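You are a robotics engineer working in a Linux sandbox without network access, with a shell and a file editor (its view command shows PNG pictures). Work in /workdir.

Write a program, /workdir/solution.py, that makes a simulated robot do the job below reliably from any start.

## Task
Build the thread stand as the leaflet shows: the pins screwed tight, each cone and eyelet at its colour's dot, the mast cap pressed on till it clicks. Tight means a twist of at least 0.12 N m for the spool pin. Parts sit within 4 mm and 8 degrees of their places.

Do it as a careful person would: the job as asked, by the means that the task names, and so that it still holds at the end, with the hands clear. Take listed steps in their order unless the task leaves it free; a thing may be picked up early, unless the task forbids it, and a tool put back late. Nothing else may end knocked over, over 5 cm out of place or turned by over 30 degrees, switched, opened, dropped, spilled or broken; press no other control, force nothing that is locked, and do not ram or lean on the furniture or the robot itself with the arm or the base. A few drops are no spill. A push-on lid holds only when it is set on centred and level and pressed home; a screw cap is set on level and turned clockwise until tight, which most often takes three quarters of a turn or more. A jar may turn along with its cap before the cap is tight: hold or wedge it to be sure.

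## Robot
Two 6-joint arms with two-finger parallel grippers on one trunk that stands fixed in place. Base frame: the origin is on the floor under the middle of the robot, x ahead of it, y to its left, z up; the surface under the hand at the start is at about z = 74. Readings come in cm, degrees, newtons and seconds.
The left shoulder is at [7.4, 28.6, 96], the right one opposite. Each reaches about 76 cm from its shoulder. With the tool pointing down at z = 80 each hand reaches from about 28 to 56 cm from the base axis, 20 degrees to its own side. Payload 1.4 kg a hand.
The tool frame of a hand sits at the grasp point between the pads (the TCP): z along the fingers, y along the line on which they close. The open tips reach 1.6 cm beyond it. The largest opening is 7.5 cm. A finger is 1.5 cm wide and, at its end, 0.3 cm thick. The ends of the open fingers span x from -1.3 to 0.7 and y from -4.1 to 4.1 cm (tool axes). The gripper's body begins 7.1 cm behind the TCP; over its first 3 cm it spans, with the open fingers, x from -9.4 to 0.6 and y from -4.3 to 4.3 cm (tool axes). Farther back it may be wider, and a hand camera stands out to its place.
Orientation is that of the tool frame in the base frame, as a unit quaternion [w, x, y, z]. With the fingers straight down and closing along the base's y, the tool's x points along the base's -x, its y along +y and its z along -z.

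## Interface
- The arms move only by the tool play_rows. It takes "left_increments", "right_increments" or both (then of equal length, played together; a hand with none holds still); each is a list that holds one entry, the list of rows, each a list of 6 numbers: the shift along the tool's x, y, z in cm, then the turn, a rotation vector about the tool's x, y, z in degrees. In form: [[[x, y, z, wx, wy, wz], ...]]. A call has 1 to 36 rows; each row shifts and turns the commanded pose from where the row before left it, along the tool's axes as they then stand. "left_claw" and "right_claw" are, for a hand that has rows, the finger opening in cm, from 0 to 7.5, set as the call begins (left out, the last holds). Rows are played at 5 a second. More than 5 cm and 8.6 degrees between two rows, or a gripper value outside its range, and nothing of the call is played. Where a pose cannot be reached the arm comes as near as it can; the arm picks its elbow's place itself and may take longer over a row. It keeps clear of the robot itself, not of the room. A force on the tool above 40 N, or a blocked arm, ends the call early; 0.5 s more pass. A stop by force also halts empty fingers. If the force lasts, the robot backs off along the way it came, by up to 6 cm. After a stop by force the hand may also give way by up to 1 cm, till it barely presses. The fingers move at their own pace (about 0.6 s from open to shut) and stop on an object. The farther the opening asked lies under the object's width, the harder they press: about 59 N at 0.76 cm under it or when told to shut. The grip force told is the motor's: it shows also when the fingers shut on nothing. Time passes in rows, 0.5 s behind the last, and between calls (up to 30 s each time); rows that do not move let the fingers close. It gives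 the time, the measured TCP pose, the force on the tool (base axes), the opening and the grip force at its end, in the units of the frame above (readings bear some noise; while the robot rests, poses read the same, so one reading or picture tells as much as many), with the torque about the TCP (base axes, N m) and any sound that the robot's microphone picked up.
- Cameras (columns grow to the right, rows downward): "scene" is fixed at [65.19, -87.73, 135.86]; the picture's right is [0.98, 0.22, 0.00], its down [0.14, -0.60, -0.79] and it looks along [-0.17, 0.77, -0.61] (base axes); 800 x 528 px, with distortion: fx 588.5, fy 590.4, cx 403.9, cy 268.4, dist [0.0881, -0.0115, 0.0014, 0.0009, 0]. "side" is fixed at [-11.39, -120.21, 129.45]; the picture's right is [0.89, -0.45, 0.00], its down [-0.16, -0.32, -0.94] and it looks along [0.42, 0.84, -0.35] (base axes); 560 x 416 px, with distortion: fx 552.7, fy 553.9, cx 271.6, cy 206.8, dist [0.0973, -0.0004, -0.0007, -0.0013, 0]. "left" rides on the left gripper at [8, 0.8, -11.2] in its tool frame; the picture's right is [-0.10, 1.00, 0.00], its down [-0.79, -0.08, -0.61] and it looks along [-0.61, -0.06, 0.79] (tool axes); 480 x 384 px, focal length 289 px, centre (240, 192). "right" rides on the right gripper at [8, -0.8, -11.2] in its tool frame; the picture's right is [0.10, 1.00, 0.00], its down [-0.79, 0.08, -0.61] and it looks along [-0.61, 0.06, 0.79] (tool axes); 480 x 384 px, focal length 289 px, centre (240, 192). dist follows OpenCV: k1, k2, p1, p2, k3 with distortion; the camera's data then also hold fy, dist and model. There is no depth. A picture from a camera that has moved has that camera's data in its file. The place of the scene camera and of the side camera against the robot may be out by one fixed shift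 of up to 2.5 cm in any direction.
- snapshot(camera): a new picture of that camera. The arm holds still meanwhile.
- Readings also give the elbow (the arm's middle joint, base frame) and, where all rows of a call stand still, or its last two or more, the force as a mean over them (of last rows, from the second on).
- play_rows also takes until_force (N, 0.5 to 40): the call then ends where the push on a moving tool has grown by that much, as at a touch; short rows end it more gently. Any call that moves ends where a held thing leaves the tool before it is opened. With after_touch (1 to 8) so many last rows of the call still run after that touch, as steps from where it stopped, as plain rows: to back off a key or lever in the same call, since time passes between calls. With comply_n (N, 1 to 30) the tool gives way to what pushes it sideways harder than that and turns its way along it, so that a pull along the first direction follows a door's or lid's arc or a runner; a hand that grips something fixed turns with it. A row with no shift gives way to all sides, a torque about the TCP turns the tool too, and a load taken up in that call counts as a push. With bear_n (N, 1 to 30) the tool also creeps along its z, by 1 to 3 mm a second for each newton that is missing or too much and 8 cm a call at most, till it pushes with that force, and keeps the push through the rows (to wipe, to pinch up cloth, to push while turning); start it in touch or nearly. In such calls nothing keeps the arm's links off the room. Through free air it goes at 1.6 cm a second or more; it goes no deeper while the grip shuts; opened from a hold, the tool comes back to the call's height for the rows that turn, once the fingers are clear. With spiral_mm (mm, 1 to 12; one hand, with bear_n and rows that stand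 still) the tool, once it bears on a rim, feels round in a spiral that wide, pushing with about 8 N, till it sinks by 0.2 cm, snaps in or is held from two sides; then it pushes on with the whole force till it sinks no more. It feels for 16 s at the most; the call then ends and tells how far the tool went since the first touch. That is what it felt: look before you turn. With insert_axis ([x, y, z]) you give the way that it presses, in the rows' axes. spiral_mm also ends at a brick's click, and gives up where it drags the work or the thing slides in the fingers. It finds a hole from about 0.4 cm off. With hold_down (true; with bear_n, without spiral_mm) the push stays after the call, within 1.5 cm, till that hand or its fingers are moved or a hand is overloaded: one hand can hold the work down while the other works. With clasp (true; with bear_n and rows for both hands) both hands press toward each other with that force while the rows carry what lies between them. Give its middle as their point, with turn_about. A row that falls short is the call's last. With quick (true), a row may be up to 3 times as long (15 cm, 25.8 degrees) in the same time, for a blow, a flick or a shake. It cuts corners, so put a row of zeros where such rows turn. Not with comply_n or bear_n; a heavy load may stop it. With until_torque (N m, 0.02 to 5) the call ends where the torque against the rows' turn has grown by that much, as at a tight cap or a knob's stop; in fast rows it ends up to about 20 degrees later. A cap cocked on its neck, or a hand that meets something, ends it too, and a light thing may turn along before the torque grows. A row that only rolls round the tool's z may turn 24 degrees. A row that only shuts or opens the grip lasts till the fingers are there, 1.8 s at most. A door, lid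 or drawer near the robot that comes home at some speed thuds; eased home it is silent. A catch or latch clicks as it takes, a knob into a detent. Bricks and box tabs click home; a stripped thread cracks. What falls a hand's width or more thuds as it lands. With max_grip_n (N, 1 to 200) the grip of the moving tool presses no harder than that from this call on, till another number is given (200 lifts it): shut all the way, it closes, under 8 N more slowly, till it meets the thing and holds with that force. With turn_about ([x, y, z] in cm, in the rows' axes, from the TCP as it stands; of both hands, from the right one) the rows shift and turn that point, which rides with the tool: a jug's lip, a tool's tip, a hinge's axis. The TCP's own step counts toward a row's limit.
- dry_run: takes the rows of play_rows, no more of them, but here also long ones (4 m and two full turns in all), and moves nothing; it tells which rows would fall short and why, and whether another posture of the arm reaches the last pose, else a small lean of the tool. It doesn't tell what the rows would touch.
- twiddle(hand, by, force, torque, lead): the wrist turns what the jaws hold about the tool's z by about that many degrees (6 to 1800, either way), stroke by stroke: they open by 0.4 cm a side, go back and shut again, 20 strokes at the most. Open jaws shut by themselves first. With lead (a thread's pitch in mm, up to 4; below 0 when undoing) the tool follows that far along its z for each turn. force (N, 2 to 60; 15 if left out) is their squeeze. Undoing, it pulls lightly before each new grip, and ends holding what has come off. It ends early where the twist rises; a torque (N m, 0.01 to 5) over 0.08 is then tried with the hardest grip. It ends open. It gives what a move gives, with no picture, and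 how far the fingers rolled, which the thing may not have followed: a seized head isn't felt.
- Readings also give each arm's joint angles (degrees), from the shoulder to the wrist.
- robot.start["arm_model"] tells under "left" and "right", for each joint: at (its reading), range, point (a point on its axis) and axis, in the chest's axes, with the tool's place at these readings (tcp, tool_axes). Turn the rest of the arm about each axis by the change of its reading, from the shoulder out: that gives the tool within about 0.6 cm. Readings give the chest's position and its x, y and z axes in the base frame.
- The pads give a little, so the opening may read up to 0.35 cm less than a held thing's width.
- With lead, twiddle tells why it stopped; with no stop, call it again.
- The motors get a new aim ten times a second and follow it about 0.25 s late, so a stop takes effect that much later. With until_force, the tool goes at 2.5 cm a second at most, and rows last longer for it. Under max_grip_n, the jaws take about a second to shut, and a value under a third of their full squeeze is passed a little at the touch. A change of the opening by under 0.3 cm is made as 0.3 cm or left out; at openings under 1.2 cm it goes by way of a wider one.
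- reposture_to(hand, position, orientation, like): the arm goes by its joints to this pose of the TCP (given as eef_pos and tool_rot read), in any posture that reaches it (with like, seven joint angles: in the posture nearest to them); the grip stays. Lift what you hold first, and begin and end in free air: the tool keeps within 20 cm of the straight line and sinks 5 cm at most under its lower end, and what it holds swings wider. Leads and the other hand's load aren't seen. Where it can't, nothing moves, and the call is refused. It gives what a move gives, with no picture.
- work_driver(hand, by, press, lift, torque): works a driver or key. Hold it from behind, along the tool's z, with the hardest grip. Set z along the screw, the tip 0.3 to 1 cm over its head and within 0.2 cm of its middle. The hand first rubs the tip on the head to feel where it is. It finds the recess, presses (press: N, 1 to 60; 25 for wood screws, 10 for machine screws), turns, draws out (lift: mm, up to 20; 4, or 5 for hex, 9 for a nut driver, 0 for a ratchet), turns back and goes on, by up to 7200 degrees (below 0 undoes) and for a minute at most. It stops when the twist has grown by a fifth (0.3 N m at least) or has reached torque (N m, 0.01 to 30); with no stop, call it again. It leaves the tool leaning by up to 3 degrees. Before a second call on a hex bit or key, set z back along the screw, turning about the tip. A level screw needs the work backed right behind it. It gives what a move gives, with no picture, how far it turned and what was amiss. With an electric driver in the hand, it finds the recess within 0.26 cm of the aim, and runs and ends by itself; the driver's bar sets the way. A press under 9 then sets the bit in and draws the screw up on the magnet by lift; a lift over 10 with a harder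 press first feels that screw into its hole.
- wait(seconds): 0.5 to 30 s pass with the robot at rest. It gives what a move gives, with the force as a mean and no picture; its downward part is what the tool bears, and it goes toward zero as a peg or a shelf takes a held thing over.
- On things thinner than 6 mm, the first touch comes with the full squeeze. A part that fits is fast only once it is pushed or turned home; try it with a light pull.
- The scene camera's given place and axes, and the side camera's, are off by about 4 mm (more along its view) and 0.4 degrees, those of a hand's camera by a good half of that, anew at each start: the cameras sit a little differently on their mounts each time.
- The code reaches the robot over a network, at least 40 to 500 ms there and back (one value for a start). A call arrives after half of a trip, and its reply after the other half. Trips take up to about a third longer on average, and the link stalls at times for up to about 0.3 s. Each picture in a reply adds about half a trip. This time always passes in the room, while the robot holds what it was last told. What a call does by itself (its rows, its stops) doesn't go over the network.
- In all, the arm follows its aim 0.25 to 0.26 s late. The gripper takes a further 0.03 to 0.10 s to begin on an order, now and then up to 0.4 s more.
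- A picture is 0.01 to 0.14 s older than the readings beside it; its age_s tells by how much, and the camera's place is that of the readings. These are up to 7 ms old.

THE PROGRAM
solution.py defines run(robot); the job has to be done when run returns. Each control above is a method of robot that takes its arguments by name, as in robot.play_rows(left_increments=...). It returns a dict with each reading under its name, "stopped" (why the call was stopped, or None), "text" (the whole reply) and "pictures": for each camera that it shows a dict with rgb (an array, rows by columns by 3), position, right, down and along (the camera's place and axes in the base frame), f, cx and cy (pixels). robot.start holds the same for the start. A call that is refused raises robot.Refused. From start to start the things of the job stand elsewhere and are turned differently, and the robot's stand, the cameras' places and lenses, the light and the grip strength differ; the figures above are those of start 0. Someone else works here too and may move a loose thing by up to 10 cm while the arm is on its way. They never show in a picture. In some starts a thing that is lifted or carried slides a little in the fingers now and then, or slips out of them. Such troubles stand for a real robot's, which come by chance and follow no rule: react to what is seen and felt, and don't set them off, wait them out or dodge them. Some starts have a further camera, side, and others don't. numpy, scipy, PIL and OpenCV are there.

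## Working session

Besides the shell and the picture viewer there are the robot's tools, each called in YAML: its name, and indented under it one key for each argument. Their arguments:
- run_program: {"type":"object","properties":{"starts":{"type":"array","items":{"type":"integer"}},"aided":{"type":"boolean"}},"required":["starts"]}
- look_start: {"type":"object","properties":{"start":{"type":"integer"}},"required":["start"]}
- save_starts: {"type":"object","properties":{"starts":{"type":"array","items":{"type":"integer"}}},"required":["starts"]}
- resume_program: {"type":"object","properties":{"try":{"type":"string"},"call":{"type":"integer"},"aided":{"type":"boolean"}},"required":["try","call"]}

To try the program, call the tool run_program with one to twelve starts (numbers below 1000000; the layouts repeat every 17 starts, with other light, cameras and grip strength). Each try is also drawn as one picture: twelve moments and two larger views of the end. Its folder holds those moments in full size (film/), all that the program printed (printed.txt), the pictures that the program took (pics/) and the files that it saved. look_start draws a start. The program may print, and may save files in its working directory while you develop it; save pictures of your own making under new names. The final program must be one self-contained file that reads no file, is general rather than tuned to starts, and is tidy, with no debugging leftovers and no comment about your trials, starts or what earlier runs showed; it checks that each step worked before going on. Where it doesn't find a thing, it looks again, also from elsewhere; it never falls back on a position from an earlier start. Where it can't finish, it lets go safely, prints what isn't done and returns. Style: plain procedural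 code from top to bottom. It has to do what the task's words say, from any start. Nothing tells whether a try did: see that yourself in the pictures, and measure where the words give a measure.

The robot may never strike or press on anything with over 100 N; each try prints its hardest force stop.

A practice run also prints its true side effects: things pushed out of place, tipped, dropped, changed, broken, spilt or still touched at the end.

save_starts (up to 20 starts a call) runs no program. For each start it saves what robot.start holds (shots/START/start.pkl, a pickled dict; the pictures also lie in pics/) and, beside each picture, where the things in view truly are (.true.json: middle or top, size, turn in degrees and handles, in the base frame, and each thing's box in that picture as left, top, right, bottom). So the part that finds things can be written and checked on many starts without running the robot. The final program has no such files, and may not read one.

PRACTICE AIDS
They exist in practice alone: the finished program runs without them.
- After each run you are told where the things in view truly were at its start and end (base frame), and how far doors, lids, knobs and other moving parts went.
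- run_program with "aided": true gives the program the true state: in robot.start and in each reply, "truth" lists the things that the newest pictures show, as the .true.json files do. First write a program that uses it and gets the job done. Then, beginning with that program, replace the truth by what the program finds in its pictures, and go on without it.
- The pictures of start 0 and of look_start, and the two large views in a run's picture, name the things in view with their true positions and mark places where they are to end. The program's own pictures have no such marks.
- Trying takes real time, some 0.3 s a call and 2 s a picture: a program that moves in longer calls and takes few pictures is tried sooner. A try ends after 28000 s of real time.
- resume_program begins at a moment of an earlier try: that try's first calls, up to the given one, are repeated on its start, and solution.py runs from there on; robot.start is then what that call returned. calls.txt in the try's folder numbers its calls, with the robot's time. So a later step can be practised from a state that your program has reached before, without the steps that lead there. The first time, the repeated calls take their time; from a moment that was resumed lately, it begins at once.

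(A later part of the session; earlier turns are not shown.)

```bash
cd /workdir && cat src/c_vis.py src/d_cal.py
```

```text
# ---------------------------------------------------------------- shapes

def prism(lo, hi, edges='outline'):
    """A convex solid between two rings. edges: which of its edges to look for in pictures."""
    lo, hi = np.array(lo, float), np.array(hi, float)
    n = np.cross(np.roll(lo, -1, 0) - lo, hi - lo)
    n /= norm(n)[:, None]
    planes = np.r_[np.c_[n, -(n * lo).sum(1)], [[0, 0, -1, lo[0, 2]], [0, 0, 1, -hi[0, 2]]]]
    return dict(lo=lo, hi=hi, planes=planes, edges=edges, flat=hi[0, 2] - lo[0, 2] < .01)


def solid(z0, z1, r0, r1=None, a=0.0, b=0.0, at=(0.0, 0.0), edges='outline'):
    """A cylinder or cone, drawn out by a along x and b along y; a flat mark if z0 == z1."""
    t = (np.arange(40) + .5) * np.pi / 20
    u = np.c_[np.cos(t), np.sin(t)]
    core = at + np.sign(u) * [a, b]
    return prism(np.c_[core + r0 * u, np.full(40, z0)],
                 np.c_[core + (r1 or r0) * u, np.full(40, max(z1, z0 + 1e-3))], edges)


def rectangle(x0, x1, y0, y1, z):
    y0, y1 = sorted((y0, y1))
    return [[x1, y0, z], [x1, y1, z], [x0, y1, z], [x0, y0, z]]


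def box(x0, x1, y0, y1, z0, z1, edges='outline'):
    return prism(rectangle(x0, x1, y0, y1, z0), rectangle(x0, x1, y0, y1, z1), edges)


def gripper(opening, tip=1.4):
    shape = [box(-9.4, .7, -4.4, 4.4, -10, -6.1, None)]
    for s in (1, -1):
        rings = [rectangle(back, .63, s * (opening / 2 + inner), s * (opening / 2 + outer), z)
                 for back, inner, outer, z in ((-9.4, .1, 2.4, -6.1), (-6.3, .1, 2.3, -4.9),
                                               (-3.1, -.03, .76, -1.5), (-1.73 + .907 * tip, -.03, .49 - .186 * tip, tip))]
        shape += [prism(*rings[:2], None), prism(*rings[1:3], None), prism(*rings[2:], 'top')]
    return shape


COLOURS = ('yellow', 'green', 'red', 'blue')
STUDS = np.array([[x, -.8, 1.6] for x in (-12, -4, 4, 12)])
SOCKET = np.array([0, 4.4, 4.4])
BASE = ([solid(.39, 1.6, 2, a=14.4, b=4.13),
         solid(1.6, 4.4, 1.16, a=.48, at=SOCKET[:2], edges='top'),
         solid(4.41, 4.41, .78, a=.48, at=SOCKET[:2])]
        + [solid(1.61, 1.61, .8, at=(x, -5)) for x in STUDS[:, 0]]
        + [solid(1.6, 2.42, .27, at=p[:2]) for p in STUDS])


def hidden(points, eye, planes, slack=0.03):
    """Which of the points a convex solid hides from the eye."""
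    d0 = points @ planes[:, :3].T + planes[:, 3] + slack
    d1 = planes[:, :3] @ eye + planes[:, 3] + slack
    with np.errstate(all='ignore'):
        t = d0 / (d0 - d1)
    enter = np.where(d0 > 0, np.where(d1 > 0, 9, t), 0).max(1)
    leave = np.where((d0 <= 0) & (d1 > 0), t, 1).min(1)
    return enter < leave


def contour(shape, eye, gap):
    """Points along the outlines that the eye sees, their tangents and their solids' numbers."""
    starts, ends, owners = [], [], []
    for k, s in enumerate(shape):
        facing = s['planes'][:, :3] @ eye + s['planes'][:, 3] > 0
        side, lo, hi = facing[:-2], s['lo'], s['hi']
        if s['flat']:
            edges = [(hi, np.roll(hi, -1, 0), np.full(len(hi), facing[-1]))]
        else:
            edges = [(lo, hi, side != np.roll(side, 1)),
                     (hi, np.roll(hi, -1, 0), side != facing[-1]),
                     (lo, np.roll(lo, -1, 0), side != facing[-2])]
            edges = {'outline': edges, 'top': edges[:2], 'foot': edges[::2], 'sides': edges[:1],
                     None: []}[s['edges']]
        for a, b, used in edges:
            starts.append(a[used])
            ends.append(b[used])
            owners.append(np.full(used.sum(), k))
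    starts, ends, owners = map(np.concatenate, (starts, ends, owners))
    length = norm(ends - starts)
    reached = np.cumsum(length)
    at = np.arange(gap / 2, length.sum(), gap)
    i = np.searchsorted(reached, at)
    tangents = (ends - starts)[i] / length[i, None]
    points = ends[i] - tangents * (reached[i] - at)[:, None]
    seen = np.ones(len(points), bool)
    for s in shape:
        if not s['flat']:
            seen[seen] = ~hidden(points[seen], eye, s['planes'])
    return points[seen], tangents[seen], owners[i][seen]


# ---------------------------------------------------------------- pictures

def camera_pose(picture):
    R = np.c_[picture['right'], picture['down'], picture['along']]
    return pose(picture['position'], Rotation.from_matrix(R).as_matrix())


def pixel(view, points):
    """Pixels of points given in the camera's frame."""
    return points[..., :2] / np.maximum(points[..., 2:], .5) * view['f'] + view['centre']


def silhouette(view, shape, C, grow=0):
    """The pixels that a shape covers. C is its pose in the camera's frame."""
    mask = np.zeros(view['rgb'].shape[:2], np.uint8)
    for s in shape:
        points = apply(C, np.r_[s['lo'], s['hi']])
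        if points[:, 2].max() > 1:
            hull = cv2.convexHull(np.round(pixel(view, points) * 8).astype(np.int32))
            cv2.fillConvexPoly(mask, hull, 1, shift=3)
    return cv2.dilate(mask, np.ones((2 * grow + 1,) * 2)) > 0


def tool_in_camera(hand):
    return inv(state['mount'][hand] @ twist(state['error'][hand][14:]))


def make_view(hand, picture, opening):
    smooth = cv2.GaussianBlur(picture['rgb'].astype(np.float32), (0, 0), .7)
    grey = smooth.mean(2, keepdims=True)
    view = dict(hand=hand, rgb=picture['rgb'], f=picture['f'], opening=opening,
                centre=np.array([picture['cx'], picture['cy']]) - .5,
                channels=np.concatenate([grey, 1.3 * (smooth - grey)], 2),
                q=inverse(hand, camera_pose(picture) @ inv(state['mount'][hand])))
    view['eye'] = true_camera(hand, view['q'])
    view['mask'] = silhouette(view, gripper(opening), tool_in_camera(hand), 3)
    view['mask'][300:] = True
    return view


def look(hand):
    picture = state['robot'].snapshot(camera=hand)['pictures'][hand]
    return make_view(hand, picture, width(hand))


def marks(view, shape, C, gap=3.0):
    """Outline points of a shape that are in sight: points, pixels, normals, solids' numbers."""
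    eye = inv(C)[:3, 3]
    points, tangents, owners = contour(shape, eye, gap * max(.8 * norm(eye), 8) / view['f'])
    uv = pixel(view, apply(C, points))
    along = pixel(view, apply(C, points + .01 * tangents)) - uv
    normals = along[:, ::-1] * [1, -1] / (norm(along)[:, None] + 1e-9)
    h, w = view['mask'].shape
    ok = (apply(C, points)[:, 2] > 2) & (uv > 3).all(1) & (uv < [w - 4, h - 4]).all(1)
    ok[ok] = ~view['mask'][uv[ok, 1].astype(int), uv[ok, 0].astype(int)]
    return points[ok], uv[ok], normals[ok], owners[ok]


def find_edges(view, uv, normals, reach):
    """How far along its normal the best edge lies from each pixel, and its contrast."""
    s = np.arange(-reach - 1, reach + 1.01, .5)
    profile = 0
    for aside in (-1, 0, 1):
        at = (uv + aside * normals[:, ::-1] * [1, -1])[:, None] + s[:, None] * normals[:, None]
        profile = profile + cv2.remap(view['channels'], at.astype(np.float32), None,
                                      cv2.INTER_LINEAR, borderMode=cv2.BORDER_REPLICATE) / 3
    step = norm(profile[:, 2:] - profile[:, :-2]) / (profile[..., 0].mean(1)[:, None] + 25)
    before, middle, after, s = step[:, :-2], step[:, 1:-1], step[:, 2:], s[2:-2]
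    score = np.sqrt(middle) * (middle >= np.maximum(before, after)) * np.exp(-.5 * (s / reach) ** 2)
    best = np.arange(len(uv)), score.argmax(1)
    a, b, c = before[best], middle[best], after[best]
    return s[best[1]] + np.clip(.25 * (a - c) / (a - 2 * b + c - 1e-9), -.25, .25), b * (score[best] > 0)


def edge_directions(view):
    """Each pixel's edge direction as a vector of the doubled angle, shorter where it is faint."""
    if 'directions' not in view:
        f = view['channels']
        gx, gy = (cv2.Sobel(f, cv2.CV_32F, *d) / 8 / (f[..., :1] + 25) for d in ((1, 0), (0, 1)))
        xx, yy, xy = (gx * gx).sum(2), (gy * gy).sum(2), (gx * gy).sum(2)
        d = np.dstack([xx - yy, 2 * xy]) / (xx + yy + .03 ** 2)[..., None]
        d[view['mask']] = 0
        view['directions'] = cv2.GaussianBlur(d, (0, 0), 1.2)
    return view['directions']


def best_shift(view, uv, normals, reach):
    """The shift in the picture that lays an outline best on the edges."""
    d = np.pad(edge_directions(view), ((reach, reach), (reach, reach), (0, 0)))
    score = np.zeros((2 * reach + 1,) * 2, np.float32)
    for (u, v), (a, b) in zip(np.round(uv).astype(int), normals):
        score += d[v:v + 2 * reach + 1, u:u + 2 * reach + 1] @ np.float32([a * a - b * b, 2 * a * b])
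    row, column = np.unravel_index(score.argmax(), score.shape)
    return np.array([column - reach, row - reach])


def adjust(matches, x, spread, scale):
    """Robust least squares on (view, place, points, goal pixels, normals, weights)."""
    def misses(y):
        return np.concatenate([((pixel(view, apply(place(y), points)) - goal) * normals).sum(1)
                               for view, place, points, goal, normals, _ in matches])
    weights = np.concatenate([m[5] for m in matches])
    for _ in range(3):
        r = misses(x)
        J = np.array([(misses(x + h) - r) / 1e-3 for h in np.eye(len(x)) * 1e-3]).T
        w = .1 * weights / (1 + (r / scale) ** 2) ** 2 / scale ** 2
        information = J.T @ (J * w[:, None]) + np.diag(spread ** -2.0)
        x = x - np.linalg.solve(information, J.T @ (w * r) + x / spread ** 2)
    return x, information, misses(x), weights


def fit(sights, spread, search=0, reaches=(6, 4, 2.5, 1.5)):
    """Finds the numbers x that lay shapes on the edges in pictures.

    sights holds (view, shape, place), where place(x) is the shape's pose in the camera's frame.
    Returns x, the share of the outlines that lies on edges, and the information about x.
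    """
    spread = np.array(spread, float)
    x = np.zeros(len(spread))
    for reach in ([None] if search else []) + list(reaches):
        matches = []
        for view, shape, place in sights:
            points, uv, normals, _ = marks(view, shape, place(x))
            if len(points) < 8:
                continue
            if reach is None:
                goal = uv + best_shift(view, uv, normals, search)
                matches += [(view, place, points, goal, np.tile(e, (len(uv), 1)), np.full(len(uv), 1e4))
                            for e in np.eye(2)]
            else:
                off, contrast = find_edges(view, uv, normals, reach)
                matches.append((view, place, points, uv + off[:, None] * normals, normals,
                                np.clip((contrast - .015) / .08, 0, 1)))
        if not matches:
            return x, 0.0, np.diag(spread ** -2.0)
        x, information, r, weights = adjust(matches, x, spread, .6 * reach if reach else 100)
    return x, np.mean((abs(r) < .7) * np.minimum(3 * weights, 1)), information


# ---------------------------------------------------------------- calibration

def aim(hand, target, distance, toward, tilt, off_axis=22):
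    """A pose from which the hand camera sees the target in the clear part of its picture."""
    R = tool((0, 0, 0), toward, tilt)[:3, :3]
    sight = state['mount'][hand][:3, 3] + distance * rot(Y, -off_axis)[:, 2]
    return pose(target - R @ sight, R)


def measure_fingers(hand):
    """Measures where the open fingers lie in the camera's frame."""
    view = look(hand)
    view['mask'][:] = False
    view['mask'][200:] = True
    C = tool_in_camera(hand)
    x, match, information = fit([(view, gripper(view['opening']), lambda x: twist(x) @ C)],
                                [1] * 6, search=8, reaches=(4, 3, 2, 1.5))
    return twist(x) @ C, match, information


def measure_base(view, base, spread):
    """The base's pose in the camera's frame, with the match and the information."""
    best = None
    for turn, depth in ((0, 0), (3, 0), (-3, 0), (0, 1.2), (0, -1.2), (6, 0), (-6, 0)):
        C = twist([0, 0, depth, 0, 0, turn]) @ inv(true_camera(view['hand'], view['q'])) @ base
        x, match, information = fit([(view, BASE, lambda x: twist(x) @ C)],
                                    np.repeat([.4 * spread, spread], 3), search=int(12 * spread),
                                    reaches=(10, 10, 7, 7, 5, 3, 2, 1.5)[4 * (spread < 1.5):])
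        if best is None or match > best[1]:
            best = twist(x) @ C, match, information
        if match > .85 or spread < 1.5:
            break
    return best


def bundle(fingers, sightings, base):
    """Both arms' errors and the base's place that best explain all the measurements."""
    def weigh(measured, expected):
        C, _, information = measured
        spread = np.linalg.inv(information) + np.diag([.03] * 3 + [.06] * 3) ** 2
        return np.linalg.solve(np.linalg.cholesky(spread), untwist(C @ inv(expected)))

    def errors(x):
        lift = x[43] * np.eye(20)[8]
        return {hand: ERROR_MEAN + ERROR_SPREAD * x[20 * i:20 * i + 20] + lift
                for i, hand in enumerate(SIDE)}

    def misses(x):
        e, place = errors(x), base @ upright(*x[40:43], 0)
        r = [weigh(m, inv(state['mount'][hand] @ twist(e[hand][14:]))) for hand, m in fingers]
        r += [weigh(m, inv(true_camera(v['hand'], v['q'], e[v['hand']])) @ place) for v, m in sightings]
        return np.concatenate(r + [x[:40], x[40:] / [3, 3, 10, .5]])

    start = np.concatenate([(state['error'][hand] - ERROR_MEAN) / ERROR_SPREAD for hand in SIDE])
    result = least_squares(misses, np.r_[start, 0, 0, 0, 0], loss='soft_l1', f_scale=2.5, ftol=1e-4)
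    for hand, e in errors(result.x).items():
        set_error(hand, e)
    return base @ upright(*result.x[40:43], 0)


def calibration_poses(hand, base, count=7):
    """Postures that differ widely and show the whole base."""
    target = apply(base, [0, 0, 1.6])
    ends = apply(base, [[x, y, 1.6] for x in (-9, 9) for y in (-5, 5)])
    options = []
    for toward in range(-120, 121, 10):
        for tilt in range(-30, 51, 10):
            for distance in (26, 32, 38, 44):
                T = aim(hand, target, distance, toward, tilt, 22 if tilt < 15 else 18)
                q = joints_for(hand, T)
                lowest = apply(T, [[0, 0, 2], [-9.4, 0, -4.7], [10, 0, -11]])[:, 2].min()
                seen = apply(inv(T @ state['mount'][hand]), ends)
                seen = seen[:, :2] / seen[:, 2:]
                if (margin(q) > 6 and lowest > CLEAR - 3 and 20 < T[0, 3] < 58 and T[2, 3] < 106
                        and T[1, 3] * SIDE[hand] > -18 and abs(seen[:, 0]).max() < .85
                        and seen[:, 1].min() > -.72):
                    options.append(q)
    options = np.array(options)
    weight = np.array([1, 1, 1, 1.5, 1.5, .7])
    chosen = [options[norm(options[:, 4:]).argmin()]]
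    while len(chosen) < count:
        chosen.append(options[np.min([norm((options - q) * weight) for q in chosen], 0).argmax()])
    return chosen[:1] + sorted(chosen[1:], key=lambda q: q[5])


def park(hand):
    go(hand, tool((27, 40 * SIDE[hand], 99), 10 * SIDE[hand], 8))


def survey(hand):
    """Pictures of the hand's half of the table."""
    views = []
    for x, y, tilt, distance in ((32, 45, -6, 36), (44, 38, 8, 38), (62, 40, 26, 42), (64, 10, 26, 42),
                                 (46, 6, 10, 38), (31, -4, -6, 36), (32, 22, -6, 36)):
        target = np.array([x, y * SIDE[hand], TABLE])
        go(hand, aim(hand, target, distance, .6 * bearing(hand, target), tilt), claw=0)
        views.append(look(hand))
    return views


def calibrate(hand, fingers, sightings, base):
    for k, q in enumerate(calibration_poses(hand, base)):
        go(hand, true_tool(hand, q))
        view = look(hand)
        sightings.append((view, measure_base(view, base, 4 if k < 3 else 2)))
        base = bundle(fingers, [s for s in sightings if s[1][1] > .7], base)
    park(hand)
    return base


def begin(robot):
    state.update(robot=robot, reply=robot.start, mount={}, error={}, foot={}, told={})
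    for hand in SIDE:
        state['mount'][hand] = inv(read_pose(hand)) @ camera_pose(robot.start['pictures'][hand])
        state['told'][hand] = read_pose(hand)
        set_error(hand, ERROR_MEAN)
```

```bash
cd /workdir && cat src/e_parts.py src/f_plan.py
```

```text
# ---------------------------------------------------------------- the parts

PIN = [solid(0, 1.4, 1.09), solid(1.4, 7.75, .3, edges='sides'), solid(7.75, 8, .3, .16, edges='top')]
HOLDER = [solid(0, .32, 2.74), solid(.33, .33, 2.74), solid(.32, 3.72, 1.95, 1.68, edges='sides'),
          solid(3.72, 4.38, 1.68, 1.37, edges='sides'), solid(4.39, 4.39, 1.37), solid(4.39, 4.39, .36)]
CONE = [solid(0, 1.05, 2.25), solid(1.05, 9.8, 2.78, 2.05), solid(9.8, 10.2, 2.05, 1.73),
        solid(10.2, 11, 1.46, 1.42, edges='top'), solid(11.01, 11.01, 1.16)]
TUBE = [solid(0, 12.5, .69, a=.5), solid(12.51, 12.51, .45, a=.5)]
EXTENSION = [solid(0, .3, .26, .41, a=.5, edges='foot'), solid(.3, 2.4, .41, a=.5, edges='sides'),
             solid(2.4, 10.4, .7, a=.5), solid(10.4, 11.8, .38, a=.5, edges='top'),
             solid(11.8, 12.6, .27, edges='top')]
GUIDE = ([solid(0, 1.4, .92, a=.48, edges='top'), solid(1.41, 1.41, .42, a=.48)]
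         + [prism(rectangle(*x, -.38, .38, .59), rectangle(*x, -.38, .38, .6))
            for x in ((-12.95, -1.4), (1.4, 12.95))]
         + [solid(0, .6, .74, at=(x, -1.04)) for x in STUDS[:, 0]]
         + [solid(.61, .61, .27, at=(x, -1.04)) for x in STUDS[:, 0]])
CAP = [solid(0, 1.45, .92), solid(1.45, 1.8, .92, .68, edges='top')]


def posed(shape, T, edges=True):
    """A shape at a pose; without edges it only hides things."""
    return [dict(s, lo=apply(T, s['lo']), hi=apply(T, s['hi']), planes=s['planes'] @ inv(T),
                 edges=s['edges'] if edges else None) for s in shape if edges or not s['flat']]


def skin(shape):
    """Points about a centimetre apart on a shape's sides and tops."""
    points = []
    for s in shape:
        lo, hi = s['lo'], s['hi']
        rings = [hi + (lo - hi) * t for t in np.linspace(0, 1, int(hi[0, 2] - lo[0, 2]) + 2)]
        rings += [hi + (hi.mean(0) - hi) * t for t in np.linspace(0, 1, 8)]
        points += [r + (np.roll(r, -1, 0) - r) * t for r in rings for t in np.linspace(0, 1, 30)]
    points = np.concatenate(points)
    return points[np.unique(np.round(points / .9), axis=0, return_index=True)[1]]


def grasp(height, toward, tilt, depth, across, cost=0.0, at=(0, 0)):
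    """A way to hold a part: at a height on its axis, so deep along the fingers, so wide."""
    G = tool((*at, height), toward, tilt) @ pose((.4 * max(1 - depth, 0), 0, -depth))
    return dict(pose=G, across=across, cost=cost)


RACK = [box(-6.2, 6.2, -2.6, 2.6, 0, .8)] + [solid(.8, 3, 1.25, a=.5, at=(x, 0)) for x in (-3.2, 3.2)]
IN_RACK = dict(tube=pose((-3.2, 0, .78)), extension=pose((3.2, 0, .78)))
FULL_RACK = RACK + posed(TUBE, IN_RACK['tube']) + posed(EXTENSION, IN_RACK['extension'])
SHAPES = dict(full_rack=FULL_RACK, base=BASE, pin=PIN, holder=HOLDER, cone=CONE, tube=TUBE, extension=EXTENSION,
              guide=GUIDE, cap=CAP, rack=RACK)
SKINS = {kind: skin(shape) for kind, shape in SHAPES.items()}
LOOKS = dict(holder=['white'], cone=COLOURS, extension=['dark'], cap=['orange'])
TILTS = dict(pin=[0, 97], holder=[0, 107.3, 180], cone=[0, 94.8], cap=[0, 90, 180], tube=[0], extension=[0], guide=[0])
ROUND = range(0, 360, 15)
SPINS = dict(base=[0], pin=ROUND, holder=ROUND, cone=ROUND, tube=[0, 180], extension=[0, 180],
             guide=[0], cap=ROUND)
NUT_GRASPS = [grasp(.75 + t / 130, 0, t, 1, 2.15, t / 15) for t in (0, 10, 20, 30, 40)]
GRASPS = dict(
    base=[grasp(3.2, a, t, .6, 2.3, abs(t) / 60, SOCKET[:2]) for a in (0, 180) for t in range(-10, 51, 10)]
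    + [grasp(3.2, a, t, .6, 3.25, .5 + abs(t) / 60, SOCKET[:2]) for a in (90, 270) for t in range(-10, 51, 10)],
    holder=[grasp(2.6, 0, t, .4, 3.5, abs(t - 25) / 40) for t in range(-5, 56, 10)],
    cone=[grasp(8, 0, t, -.4, 4.4, abs(t - 45) / 40) for t in range(5, 76, 10)],
    tube=[grasp(9.5, a, t, 0, w, c + abs(t - 45) / 40)
          for a, w, c in ((0, 1.4, 0), (90, 2.4, 3)) for t in range(5, 76, 10)],
    extension=[grasp(7.5, a, t, 0, w, c + abs(t - 50) / 40)
               for a, w, c in ((0, 1.4, 0), (90, 2.4, 3)) for t in range(5, 76, 10)],
    guide=[grasp(.8 + t / 150, a, t, 1, 1.84, abs(t - 25) / 40) for a in (0, 180) for t in range(-10, 46, 5)],
    cap=[grasp(.85 + t / 150, 0, t, 1, 1.84, abs(t - 25) / 40) for t in range(0, 46, 5)])


# ---------------------------------------------------------------- keeping clear

BACK = 5.5                      # how far short of a part the open fingers stop for a look


def surroundings(*but, parts=None):
    return np.concatenate([apply(part['pose'], SKINS[part['kind']]) for part in parts or state['parts']
                           if not any(part is other for other in but)])


def hand_body(opening, kind=None, held=None):
    """Boxes round the hand without its very tips, its camera, and the part that it holds."""
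    solids = gripper(opening, .5) + [box(-8, -.8, -3.6, 3.6, -19, -10), box(0, 8, -1.5, 1.5, -14, -11.4),
                                     box(7.8, 10.5, -2.1, 2.1, -13.8, -10.9)]
    frames = [np.eye(4)] * len(solids)
    if kind:
        solids.append(box(*np.c_[SKINS[kind].min(0), SKINS[kind].max(0)].ravel()))
        frames.append(held)
    return (np.array([s['planes'] @ inv(T) for s, T in zip(solids, frames)]),
            np.array([apply(T, np.r_[s['lo'], s['hi']]) for s, T in zip(solids, frames)]))


def lowest(hand, q, body):
    return apply(true_tool(hand, q), body[1])[..., 2].min()


def gaps(hand, q, body, points):
    """How far each piece of the hand and the arm stays from the points and from the table."""
    planes, corners = body
    T = true_tool(hand, q)
    _, elbow, bend, wrist = arm_points(hand, q)
    balls = np.array([wrist, bend, .75 * bend + .25 * elbow, .5 * bend + .5 * elbow])
    near = np.r_[points[norm(points - (T[:3, 3] + wrist) / 2) < 24], [[0, 0, 0]]]
    inside = planes[..., :3] @ apply(inv(T), near).T + planes[..., 3:]
    return np.r_[np.minimum(inside.max(1).min(1), apply(T, corners)[..., 2].min(1) - TABLE),
                 norm(near - balls[:, None]).min(1) - 4.5]


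def awkwardness(hand, T):
    q = joints_for(hand, T)
    room = margin(q)
    return np.inf if room < 1.5 else 6 / room + (q[4] / 60) ** 2 + (q[5] / 130) ** 2


def crowding(hand, T, body, points):
    d = gaps(hand, joints_for(hand, T), body, points)
    return np.inf if d.min() < .3 else (np.maximum(2 - d, 0) ** 2).sum()


def best_end(hand, options, rise, body, points):
    """Of (tool pose, cost) options for taking or setting down, the number and cost of the best."""
    def way(T):
        return [T, shifted(T, rise * Z), T @ pose(-BACK * Z), T @ pose(-BACK / 2 * Z)]
    first = np.array([cost + awkwardness(hand, T) if abs(T[2, 1]) < .1 else np.inf for T, cost in options])
    best = None, np.inf
    for i in np.argsort(first):
        if first[i] >= best[1]:
            break
        poses = way(options[i][0])
        cost = first[i] + .5 * max(awkwardness(hand, T) for T in poses[1:3])
        for T in poses:
            cost += .5 * crowding(hand, T, body, points) if cost < best[1] else 0
        if cost < best[1]:
            best = i, cost
    return best


def plan_move(part, places, rise, hands=SIDE, grasps=None, spins=None):
    """The best hand and grasp to bring a part to one of the (pose, cost) places, or None."""
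    kind, points = part['kind'], surroundings(part)
    turns = [pose(R=rot(Z, a)) for a in SPINS[kind]]
    ends = [(P @ turn, cost) for P, cost in places for turn in turns[::spins or 1]]
    best = dict(cost=np.inf)
    for hand in hands:
        for g in sorted(grasps or GRASPS[kind], key=lambda g: g['cost']):
            starts = [(part['pose'] @ turn @ g['pose'], g['cost']) for turn in turns]
            i, taking = best_end(hand, starts, lift_of(part), hand_body(g['across'] + 2), points)
            if taking < best['cost']:
                j, setting = best_end(hand, [(P @ g['pose'], cost) for P, cost in ends], rise,
                                      hand_body(g['across'] + 1.2), points)
                if taking + setting < best['cost']:
                    best = dict(cost=taking + setting, hand=hand, grasp=g, turn=turns[i], place=ends[j][0])
    return best if 'hand' in best else None


def lift_of(part):
    return 4.0 if part['kind'] in ('tube', 'extension') else 2.5


def raised(hand, q, body):
    """The posture with the shoulder drawn back till the hand passes over the loose parts."""
    while lowest(hand, q, body) < TABLE + 13 and q[1] > -40:
        q = q + [0, -2, .7, 0, 0, 0]
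    return q


def route(hand, goal, body, points):
    """A path of joint readings that passes over and between the parts."""
    start = joints(hand)
    random = np.random.default_rng(0)
    (a, room_a), (b, room_b) = ((forward(hand, q)[:3, 3], gaps(hand, q, body, points).min())
                                for q in (start, goal))
    best = -np.inf, None
    for attempt in range(-1 if norm(a - b) < 10 else 0, 80):
        vias = [raised(hand, q, body) for q in (start, goal)] if attempt >= 0 else []
        if attempt > 0:
            vias.insert(1, np.mean(vias, 0))
            vias = [q + min(attempt / 20, 1.5) * size * random.normal([0, -6, 6, 0, 0, 0], [6, 6, 9, 8, 5, 5])
                    for q, size in zip(vias, (1, 1.5, 1))]
        if any(margin(q) < 1 for q in vias):
            continue
        stops = [start] + vias + [goal]
        path = [q for p, r in zip(stops, stops[1:]) if norm(p - r) > 0 for q in swing(hand, p, r, 3)]
        spare = 0
        for q in path:
            p = forward(hand, q)[:3, 3]
            wanted = min(2.5, room_a + .15 * norm(p - a), room_b + .15 * norm(p - b))
            spare = min(spare, gaps(hand, q, body, points).min() - wanted)
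            if spare < best[0]:
                break
        best = max(best, (spare, path), key=lambda option: option[0])
        if best[0] > -.3:
            break
    return best[1]


def travel(hand, T, part=None, claw=None):
    """Goes to a pose by a clear way, with the part that the hand holds, if any."""
    body = hand_body(max(width(hand), claw or 0), *((part['kind'], part['held']) if part else ()))
    state['told'][hand] = read_pose(hand)
    return play(hand, route(hand, joints_for(hand, T), body, surroundings(part)), claw)
```

```bash
cd /workdir && cat src/g_find.py src/x_dev.py src/t14.py
```

```text
# ---------------------------------------------------------------- finding things

PAINTS = dict(yellow=(46, 8, .5), green=(120, 30, .2), red=(3, 11, .4), blue=(221, 20, .3),
              orange=(25, 7, .58))
CELL = .5
GRID = np.stack(np.meshgrid(np.arange(18, 90, CELL), np.arange(-72, 72, CELL), [TABLE], indexing='ij'), -1)[:, :, 0]
WITHIN_REACH = np.minimum(*(norm(GRID[..., :2] - shoulder(hand)[:2]) for hand in SIDE)) < 77


def paint(view, name):
    """How much each pixel looks like a colour, from 0 to 1."""
    if name not in view:
        hue, vivid, light = cv2.split(cv2.cvtColor(cv2.blur(view['rgb'], (2, 2)).astype(np.float32),
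                                                   cv2.COLOR_RGB2HSV))
        if name in PAINTS:
            middle, spread, least = PAINTS[name]
            likeness = np.exp(-.5 * (wrap(hue - middle) / spread) ** 2) * np.clip((vivid - least) / .15, 0, 1)
        elif name == 'white':
            likeness = np.clip((.32 - vivid) / .12, 0, 1) * np.clip((light - 70) / 40, 0, 1)
        else:
            likeness = np.clip((125 - light) / 35, 0, 1) * np.clip((.45 - vivid) / .15, 0, 1)
        view[name] = likeness * ~view['mask']
    return view[name]


def sample(view, image, points):
    """An image's values at a table of places, 0 outside the picture."""
    uv = pixel(view, apply(inv(view['eye']), points)).astype(np.float32)
    return cv2.remap(np.asarray(image, np.float32), uv, None, cv2.INTER_LINEAR)


def in_sight(view, points):
    return sample(view, ~view['mask'], points)


def best_row(maps, slack):
    """The score and the pose of the best row of yellow, green, red and blue spots in maps of the table."""
    size = 2 * int(slack / CELL) + 1
    maps = [cv2.blur(cv2.dilate(m, np.ones((size, size))), (3, 3)) for m in maps]
    best = 0, np.eye(4)
    for yaw in range(0, 360, 3):
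        steps = np.round(np.outer(STUDS[:, 0], rot(Z, yaw)[:2, 0]) / CELL).astype(int)
        score = sum(np.roll(m, -step, (0, 1)) for m, step in zip(maps, steps))
        if score.max() > best[0]:
            best = score.max(), upright(*GRID.reshape(-1, 3)[score.argmax(), :2], yaw)
    return best


def find_base(views):
    """A rough pose of the base from its dots, in pictures of an arm that is not yet calibrated."""
    found = []
    for view in views:
        on_plate = np.clip(4 * cv2.blur(paint(view, 'dark'), (25, 25)) - 1, 0, 1)
        score, row = best_row([sample(view, paint(view, c) * on_plate, GRID + 1.6 * Z) for c in COLOURS], 1)
        found.append((score, view, row @ pose(5 * Y)))
    for _, view, base in sorted(found, key=lambda f: -f[0])[:6]:
        sighting = measure_base(view, base, 3)
        if sighting[1] > .65:
            return base, (view, sighting)


def best_views(views, p, count):
    """The nearest views that show a place."""
    around = [p + [[0, 0, 0], [3, 0, 0], [-3, 0, 0], [0, 3, 0], [0, -3, 0]]]
    rated = [(in_sight(v, around).mean() / norm(v['eye'][:3, 3] - p), i) for i, v in enumerate(views)]
    return [views[i] for worth, i in sorted(rated, reverse=True)[:count] if worth > .008]


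def on_edges(view, shape, T, shifts):
    """For shifts of a pose, how much of the outline lies on edges and how much is in sight.

    Each is told for the whole outline and for its rims, which a mere straight edge doesn't match.
    """
    points, tangents, _ = contour(shape, apply(inv(T), view['eye'][:3, 3]), .35)
    C = inv(view['eye']) @ T
    a, b = (pixel(view, apply(C, points + .01 * tangents)) - pixel(view, apply(C, points))).T
    across = np.c_[b * b - a * a, -2 * a * b] / (a * a + b * b + 1e-12)[:, None]
    weights = np.c_[np.ones(len(points)), (abs(tangents[:, 2]) < .5) + 1e-6]
    weights /= weights.sum(0)
    places = apply(T, points) + shifts[:, None]
    return (sample(view, edge_directions(view), places) * across).sum(2) @ weights, in_sight(view, places) @ weights


def rating(measures):
    hits, seen = np.sum(measures, 0)
    whole, rims = np.maximum(hits / (seen + .12 * len(measures)), 0).T
    return np.sqrt(whole * (.75 * rims + .25 * whole))


def scan(views, shape, rests, allowed, level=0.0):
    """The poses on the allowed cells at which a shape's outline lies best on edges, the best first."""
    found = []
    cells = np.argwhere(allowed)
    patches = (cells - cells.min(0, initial=999)) // 24
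    for patch in np.unique(patches, axis=0):
        places = GRID[tuple(cells[(patches == patch).all(1)].T)] + level * Z
        middle = places.mean(0)
        seeing = best_views(views, middle, 4)
        for rest in rests if seeing else []:
            score = rating([on_edges(v, shape, shifted(rest, middle), places - middle) for v in seeing])
            for _ in range(3):
                found.append((score.max(), shifted(rest, places[score.argmax()])))
                score = score * (norm(places - places[score.argmax()]) > 3)
    return [T for _, T in sorted(found, key=lambda f: -f[0])]


def locate(views, shape, guess, spread, search=0, reaches=(6, 4, 2.5, 1.5)):
    """A part's pose and match; spread is how far it may lie from the guess along and about the base's axes."""
    middle = pose(guess[:3, 3])

    def moved(x):
        return middle @ twist(x) @ inv(middle) @ guess

    x, match, _ = fit([(v, shape, lambda x, C=inv(v['eye']): C @ moved(x)) for v in views],
                      np.maximum(spread, 1e-3), search, reaches)
    return moved(x), match


def painted(views, kind, T, name):
    """How much of a part has a colour."""
    inside = [apply(T, SKINS[kind] * [.6, .6, .9])]
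    return (sum(sample(v, paint(v, name), inside).mean() for v in views)
            / (sum(in_sight(v, inside).mean() for v in views) + .01))


def likeness(views, kind, T):
    """How well the views show a part of this kind at a pose, from 0 to about 0.7."""
    shifts = (GRID[:5, :5].reshape(-1, 3) - GRID[2, 2]) * .3
    measures = [np.array(on_edges(v, SHAPES[kind], T, shifts)) for v in views]
    measures = sorted((m[:, m[0].sum(1).argmax()] for m in measures), key=lambda m: -m[0].sum())
    score = rating(measures[:max(2, len(views) - 2)])
    if kind in LOOKS:
        score *= min(1, .4 + max(painted(views, kind, T, name) for name in LOOKS[kind]))
    return score


def resting(kind, tilt, yaw):
    """A part's pose on a surface through the origin, with its middle above the origin."""
    R = rot(Z, yaw) @ rot(Y, tilt)
    corners = np.concatenate([np.r_[s['lo'], s['hi']] for s in SHAPES[kind]])
    T = pose(R=R) @ pose(-corners[:, 2].max() / 2 * Z)
    return shifted(T, -apply(T, corners)[:, 2].min() * Z)


def rests_of(kind, ways):
    """The poses in which a part may rest, for the likeliest so many ways of lying."""
    return [resting(kind, tilt, yaw) for tilt in TILTS[kind][:ways]
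            for yaw in (ROUND if tilt % 180 or SPINS[kind] != ROUND else [0])]


def centre(part):
    return apply(part['pose'], SKINS[part['kind']][:, 2].max() / 2 * Z)


def apart(part, others):
    """The distances in plan from a part's points to the nearest of the others."""
    points = [apply(p['pose'], SKINS[p['kind']])[:, :2] for p in [part] + list(others)]
    return cKDTree(np.concatenate(points[1:] + [[[0, 0]]])).query(points[0])[0]


def distance_map(points):
    return cKDTree(points[:, :2]).query(GRID[..., :2], distance_upper_bound=15)[0]


def bare_table(views, base):
    """The cells of the table on which nothing lies: they show no edges and join up round the base."""
    spots = GRID + .7 * Z
    edges = []
    for view in views:
        seen = (in_sight(view, spots) > .99) & (norm(spots - view['eye'][:3, 3]) < 62)
        strength = cv2.dilate(np.maximum(norm(edge_directions(view)), view['mask']), np.ones((3, 3)))
        edges.append(np.where(seen, sample(view, strength, spots), 9))
    edges = np.sort(edges, 0)
    low = np.take_along_axis(edges, (edges < 9).sum(0, keepdims=True) // 4, 0)[0]
    regions = cv2.connectedComponents((low < .2).astype(np.uint8), connectivity=4)[1]
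    ring = regions[(abs(distance_map(surroundings(parts=[base])) - 4) < 2) & (regions > 0)]
    return regions == np.bincount(ring).argmax()


def candidates(views, kind, rests, allowed, count, level=0.0):
    """Parts of a kind that the views may show, the likeliest first, each with its score."""
    found = []
    for T in scan(views, SHAPES[kind], rests, allowed, level):
        part = dict(kind=kind, pose=T)
        if len(found) < count and all(norm(centre(part) - centre(p)) > 1.5
                                      or abs(p['pose'] - T)[:3, :3].max() > .6 for p in found):
            found.append(part)
    for part in found:
        seeing = best_views(views, centre(part), 6)
        if seeing:
            part['pose'] = locate(seeing[:4], SHAPES[kind], part['pose'], [.5, .5, 0, 0, 0, 8], reaches=(5, 4, 3, 2))[0]
        part['score'] = likeness(seeing, kind, part['pose']) if seeing else 0
    return sorted(found, key=lambda part: -part['score'])


def find_guide(views, allowed):
    spots = GRID + .6 * Z
    seen = sum(in_sight(v, spots) for v in views)
    _, row = best_row([sum(sample(v, paint(v, c), spots) for v in views) * allowed / (seen + .3) for c in COLOURS], .5)
    seeing = best_views(views, row[:3, 3], 6)
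    T = locate(seeing, GUIDE, row @ pose(1.04 * Y), [1, 1, 0, 0, 0, 3], search=6)[0]
    return [dict(kind='guide', pose=T, score=likeness(seeing, 'guide', T))] if seeing else []


def find_rack(views, allowed):
    """The rack with the mast's two pieces in it, sought round each dark upright thing."""
    found = []
    for part in candidates(views, 'extension', [upright(0, 0, a, .78) for a in (0, 60, 120)], allowed, 4)[:2]:
        rests = [upright(0, 0, a, 0) @ pose(-3.2 * X) for a in ROUND]
        found += candidates(views, 'full_rack', rests, norm(GRID - part['pose'][:3, 3]) < 1.8, 3)
    return sorted(found, key=lambda part: -part['score'])


def spanned(cells):
    outline = cv2.convexHull(np.argwhere(cells)[:, ::-1].astype(np.int32))
    return cv2.fillConvexPoly(np.zeros(cells.shape, np.uint8), outline, 1) > 0


def standing_free(part, others):
    """How surely a small part lies on the table with bare top round it, from 0 to 1."""
    bare, away = state['bare'], distance_map(surroundings(parts=[part]))
    top = spanned(bare)
    ring = (abs(away - 2.5) < .7) & top & (distance_map(surroundings(parts=others)) > 2)
    return min(1, 1.4 * bare[ring].sum() / (ring.sum() + 10)) * ((top & ~bare)[away < .6].sum() / ((away < .6).sum() + 1)) ** 2


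def find_parts(views, base):
    """The loose parts that the views show, each kind in the number that the leaflet names at most."""
    bare = state['bare'] = bare_table(views, base)
    on_table = cv2.blur(bare.astype(np.float32), (29, 29))
    parts = [base]
    for kind, count in dict(guide=1, cone=4, holder=4, cap=1, full_rack=1, pin=4).items():
        allowed = (distance_map(surroundings(parts=parts)) > .9) & (on_table > (0 if kind == 'cone' else .08)) & WITHIN_REACH
        if kind == 'guide':
            found = find_guide(views, allowed)
        elif kind == 'full_rack':
            found = find_rack(views, allowed)
        elif kind == 'pin':
            found = candidates(views, kind, rests_of(kind, 2), allowed & spanned(bare) & ~bare & (on_table > .4), 40)
            for part in found:
                part['score'] *= standing_free(part, parts)
            found.sort(key=lambda part: -part['score'])
        else:
            found = candidates(views, kind, rests_of(kind, 1), allowed, 10)
        for part in found:
            if count and part['score'] > .17 and np.mean(apart(part, parts) < .7) < .15:
                parts.append(part)
                count -= 1
    return parts
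import pickle, time, os
np.set_printoptions(precision=2,suppress=True,linewidth=170)
LOG=[]; TAG=['']
_command=command
def command(name,**kw):
    r=_command(name,**kw)
    if 'truth' in r: state['truth']=r['truth']
    for k in r:
        if 'out of reach' in k or 'short' in k: print('  !!',k,r[k])
    if r['stopped'] or r.get('sound'): print("  stopped:",(r["stopped"] or "")[:90],"sound",r.get("sound"))
    return r
def look(hand,tag=None):
    r=state['robot'].snapshot(camera=hand); p=r['pictures'][hand]
    if 'truth' in r: state['truth']=r['truth']
    e=dict(cam=hand,tag=tag or TAG[0],pic=p,r={k:v for k,v in state['reply'].items() if k not in('text','pictures','truth')},truth=r.get('truth'),
           error={h:state['error'][h].copy() for h in SIDE},mount=state['mount'],base=state.get('base'))
    with open('log.pkl','ab') as f: pickle.dump(e,f)
    LOG.append(1)
    if hand in SIDE: return make_view(hand,p,width(hand))
def things(name,truth=None): return [t for t in (truth or state['truth']) if t['name']==name]
def brief(hand,r=None):
    r=r or state['reply']
    return f"true={here(hand)[:3,3]} "+' '.join(f"{k.replace(hand+'_','')}={v}" for k,v in r.items() if k not in('text','pictures','truth') and v is not None and not k.startswith(('chest','right' if hand=='left' else 'left')) and 'elbow' not in k and 'joint' not in k and 'tool_rot' not in k and 'eef' not in k)
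def all_truth():
    robot=state['robot']; return robot.start['truth']
def save_state(name): pickle.dump({k:v for k,v in state.items() if k not in('robot','reply')},open(f'{name}.pkl','wb'))
def load_state(robot,path):
    state.update(pickle.load(open(path,'rb'))); state.update(robot=robot,reply=robot.start)
    if 'told' not in state: state['told']={h:read_pose(h) for h in SIDE}
def F(hand):
    r=state['reply']; return f"t={r['time']:.0f} p={here(hand)[:3,3]} F={r.get(hand+'_mean force') or r[hand+'_wrist_force']} M={r[hand+'_wrist_torque']} w={width(hand)} g={r[hand+'_grasp_force']}"
def tr(name,near):
    L=things(name)
    if not L: return None
    t=min(L,key=lambda t:norm(np.array(t['centre'][:2])-near[:2])); return t['centre'],t['yaw'],t['tilt']
def extra():
    r=state['reply']; return {k:v for k,v in r.items() if not k.startswith(('left_','right_','chest','text','pictures','truth','time')) and v is not None}
def parts_from_truth(truth):
    P=[]
    for t in truth:
        n=t['name'].split()[-1]; x,y,z=t['centre']
        W=pose((x,y,z),rot(Z,t['yaw'])@rot(Y,t['tilt']))@pose((0,.4*(n=='guide'),-t['size'][2]/2))
        P.append(dict(kind=n,pose=W))
    return P
def nearest(kind,p): return min((q for q in state['parts'] if q['kind']==kind),key=lambda q:norm(q['pose'][:2,3]-np.array(p)[:2]))
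def add_rack():
    a,b=nearest('tube',(0,0))['pose'],nearest('extension',(0,0))['pose']
    state['parts'].append(dict(kind='rack',pose=upright(*(a[:2,3]+b[:2,3])/2,heading(a[:,0]))))
def sound(): return {k:str(v)[:80] for k,v in extra().items() if 'allow' not in k and 'stopped' not in k}
def run(robot):
    begin(robot); state['truth']=state['truth0']=robot.start['truth']; fingers=[]; views=[]
    for hand in SIDE: park(hand)
    TAG[0]='fingers'
    for hand in SIDE: fingers.append((hand, measure_fingers(hand)))
    TAG[0]='survey'
    for hand in SIDE: views+=survey(hand); park(hand)
    t=things('thread stand base',state['truth0'])[0]; base=bundle(fingers,[],upright(t['centre'][0]+1,t['centre'][1]-1,t['yaw']+2)); S=[]
    TAG[0]='cal'
    for hand in SIDE: base=calibrate(hand,fingers,S,base)
    S=[(view, max(m, measure_base(view, base, 1), key=lambda m: m[1])) for view, m in S]
    base=state['base']=bundle(fingers,[s for s in S if s[1][1]>.7],base); save_state('cal')
    print((100*np.array([m[1] for _, m in fingers+S])).astype(int),base[:2,3]-t['centre'][:2])
```

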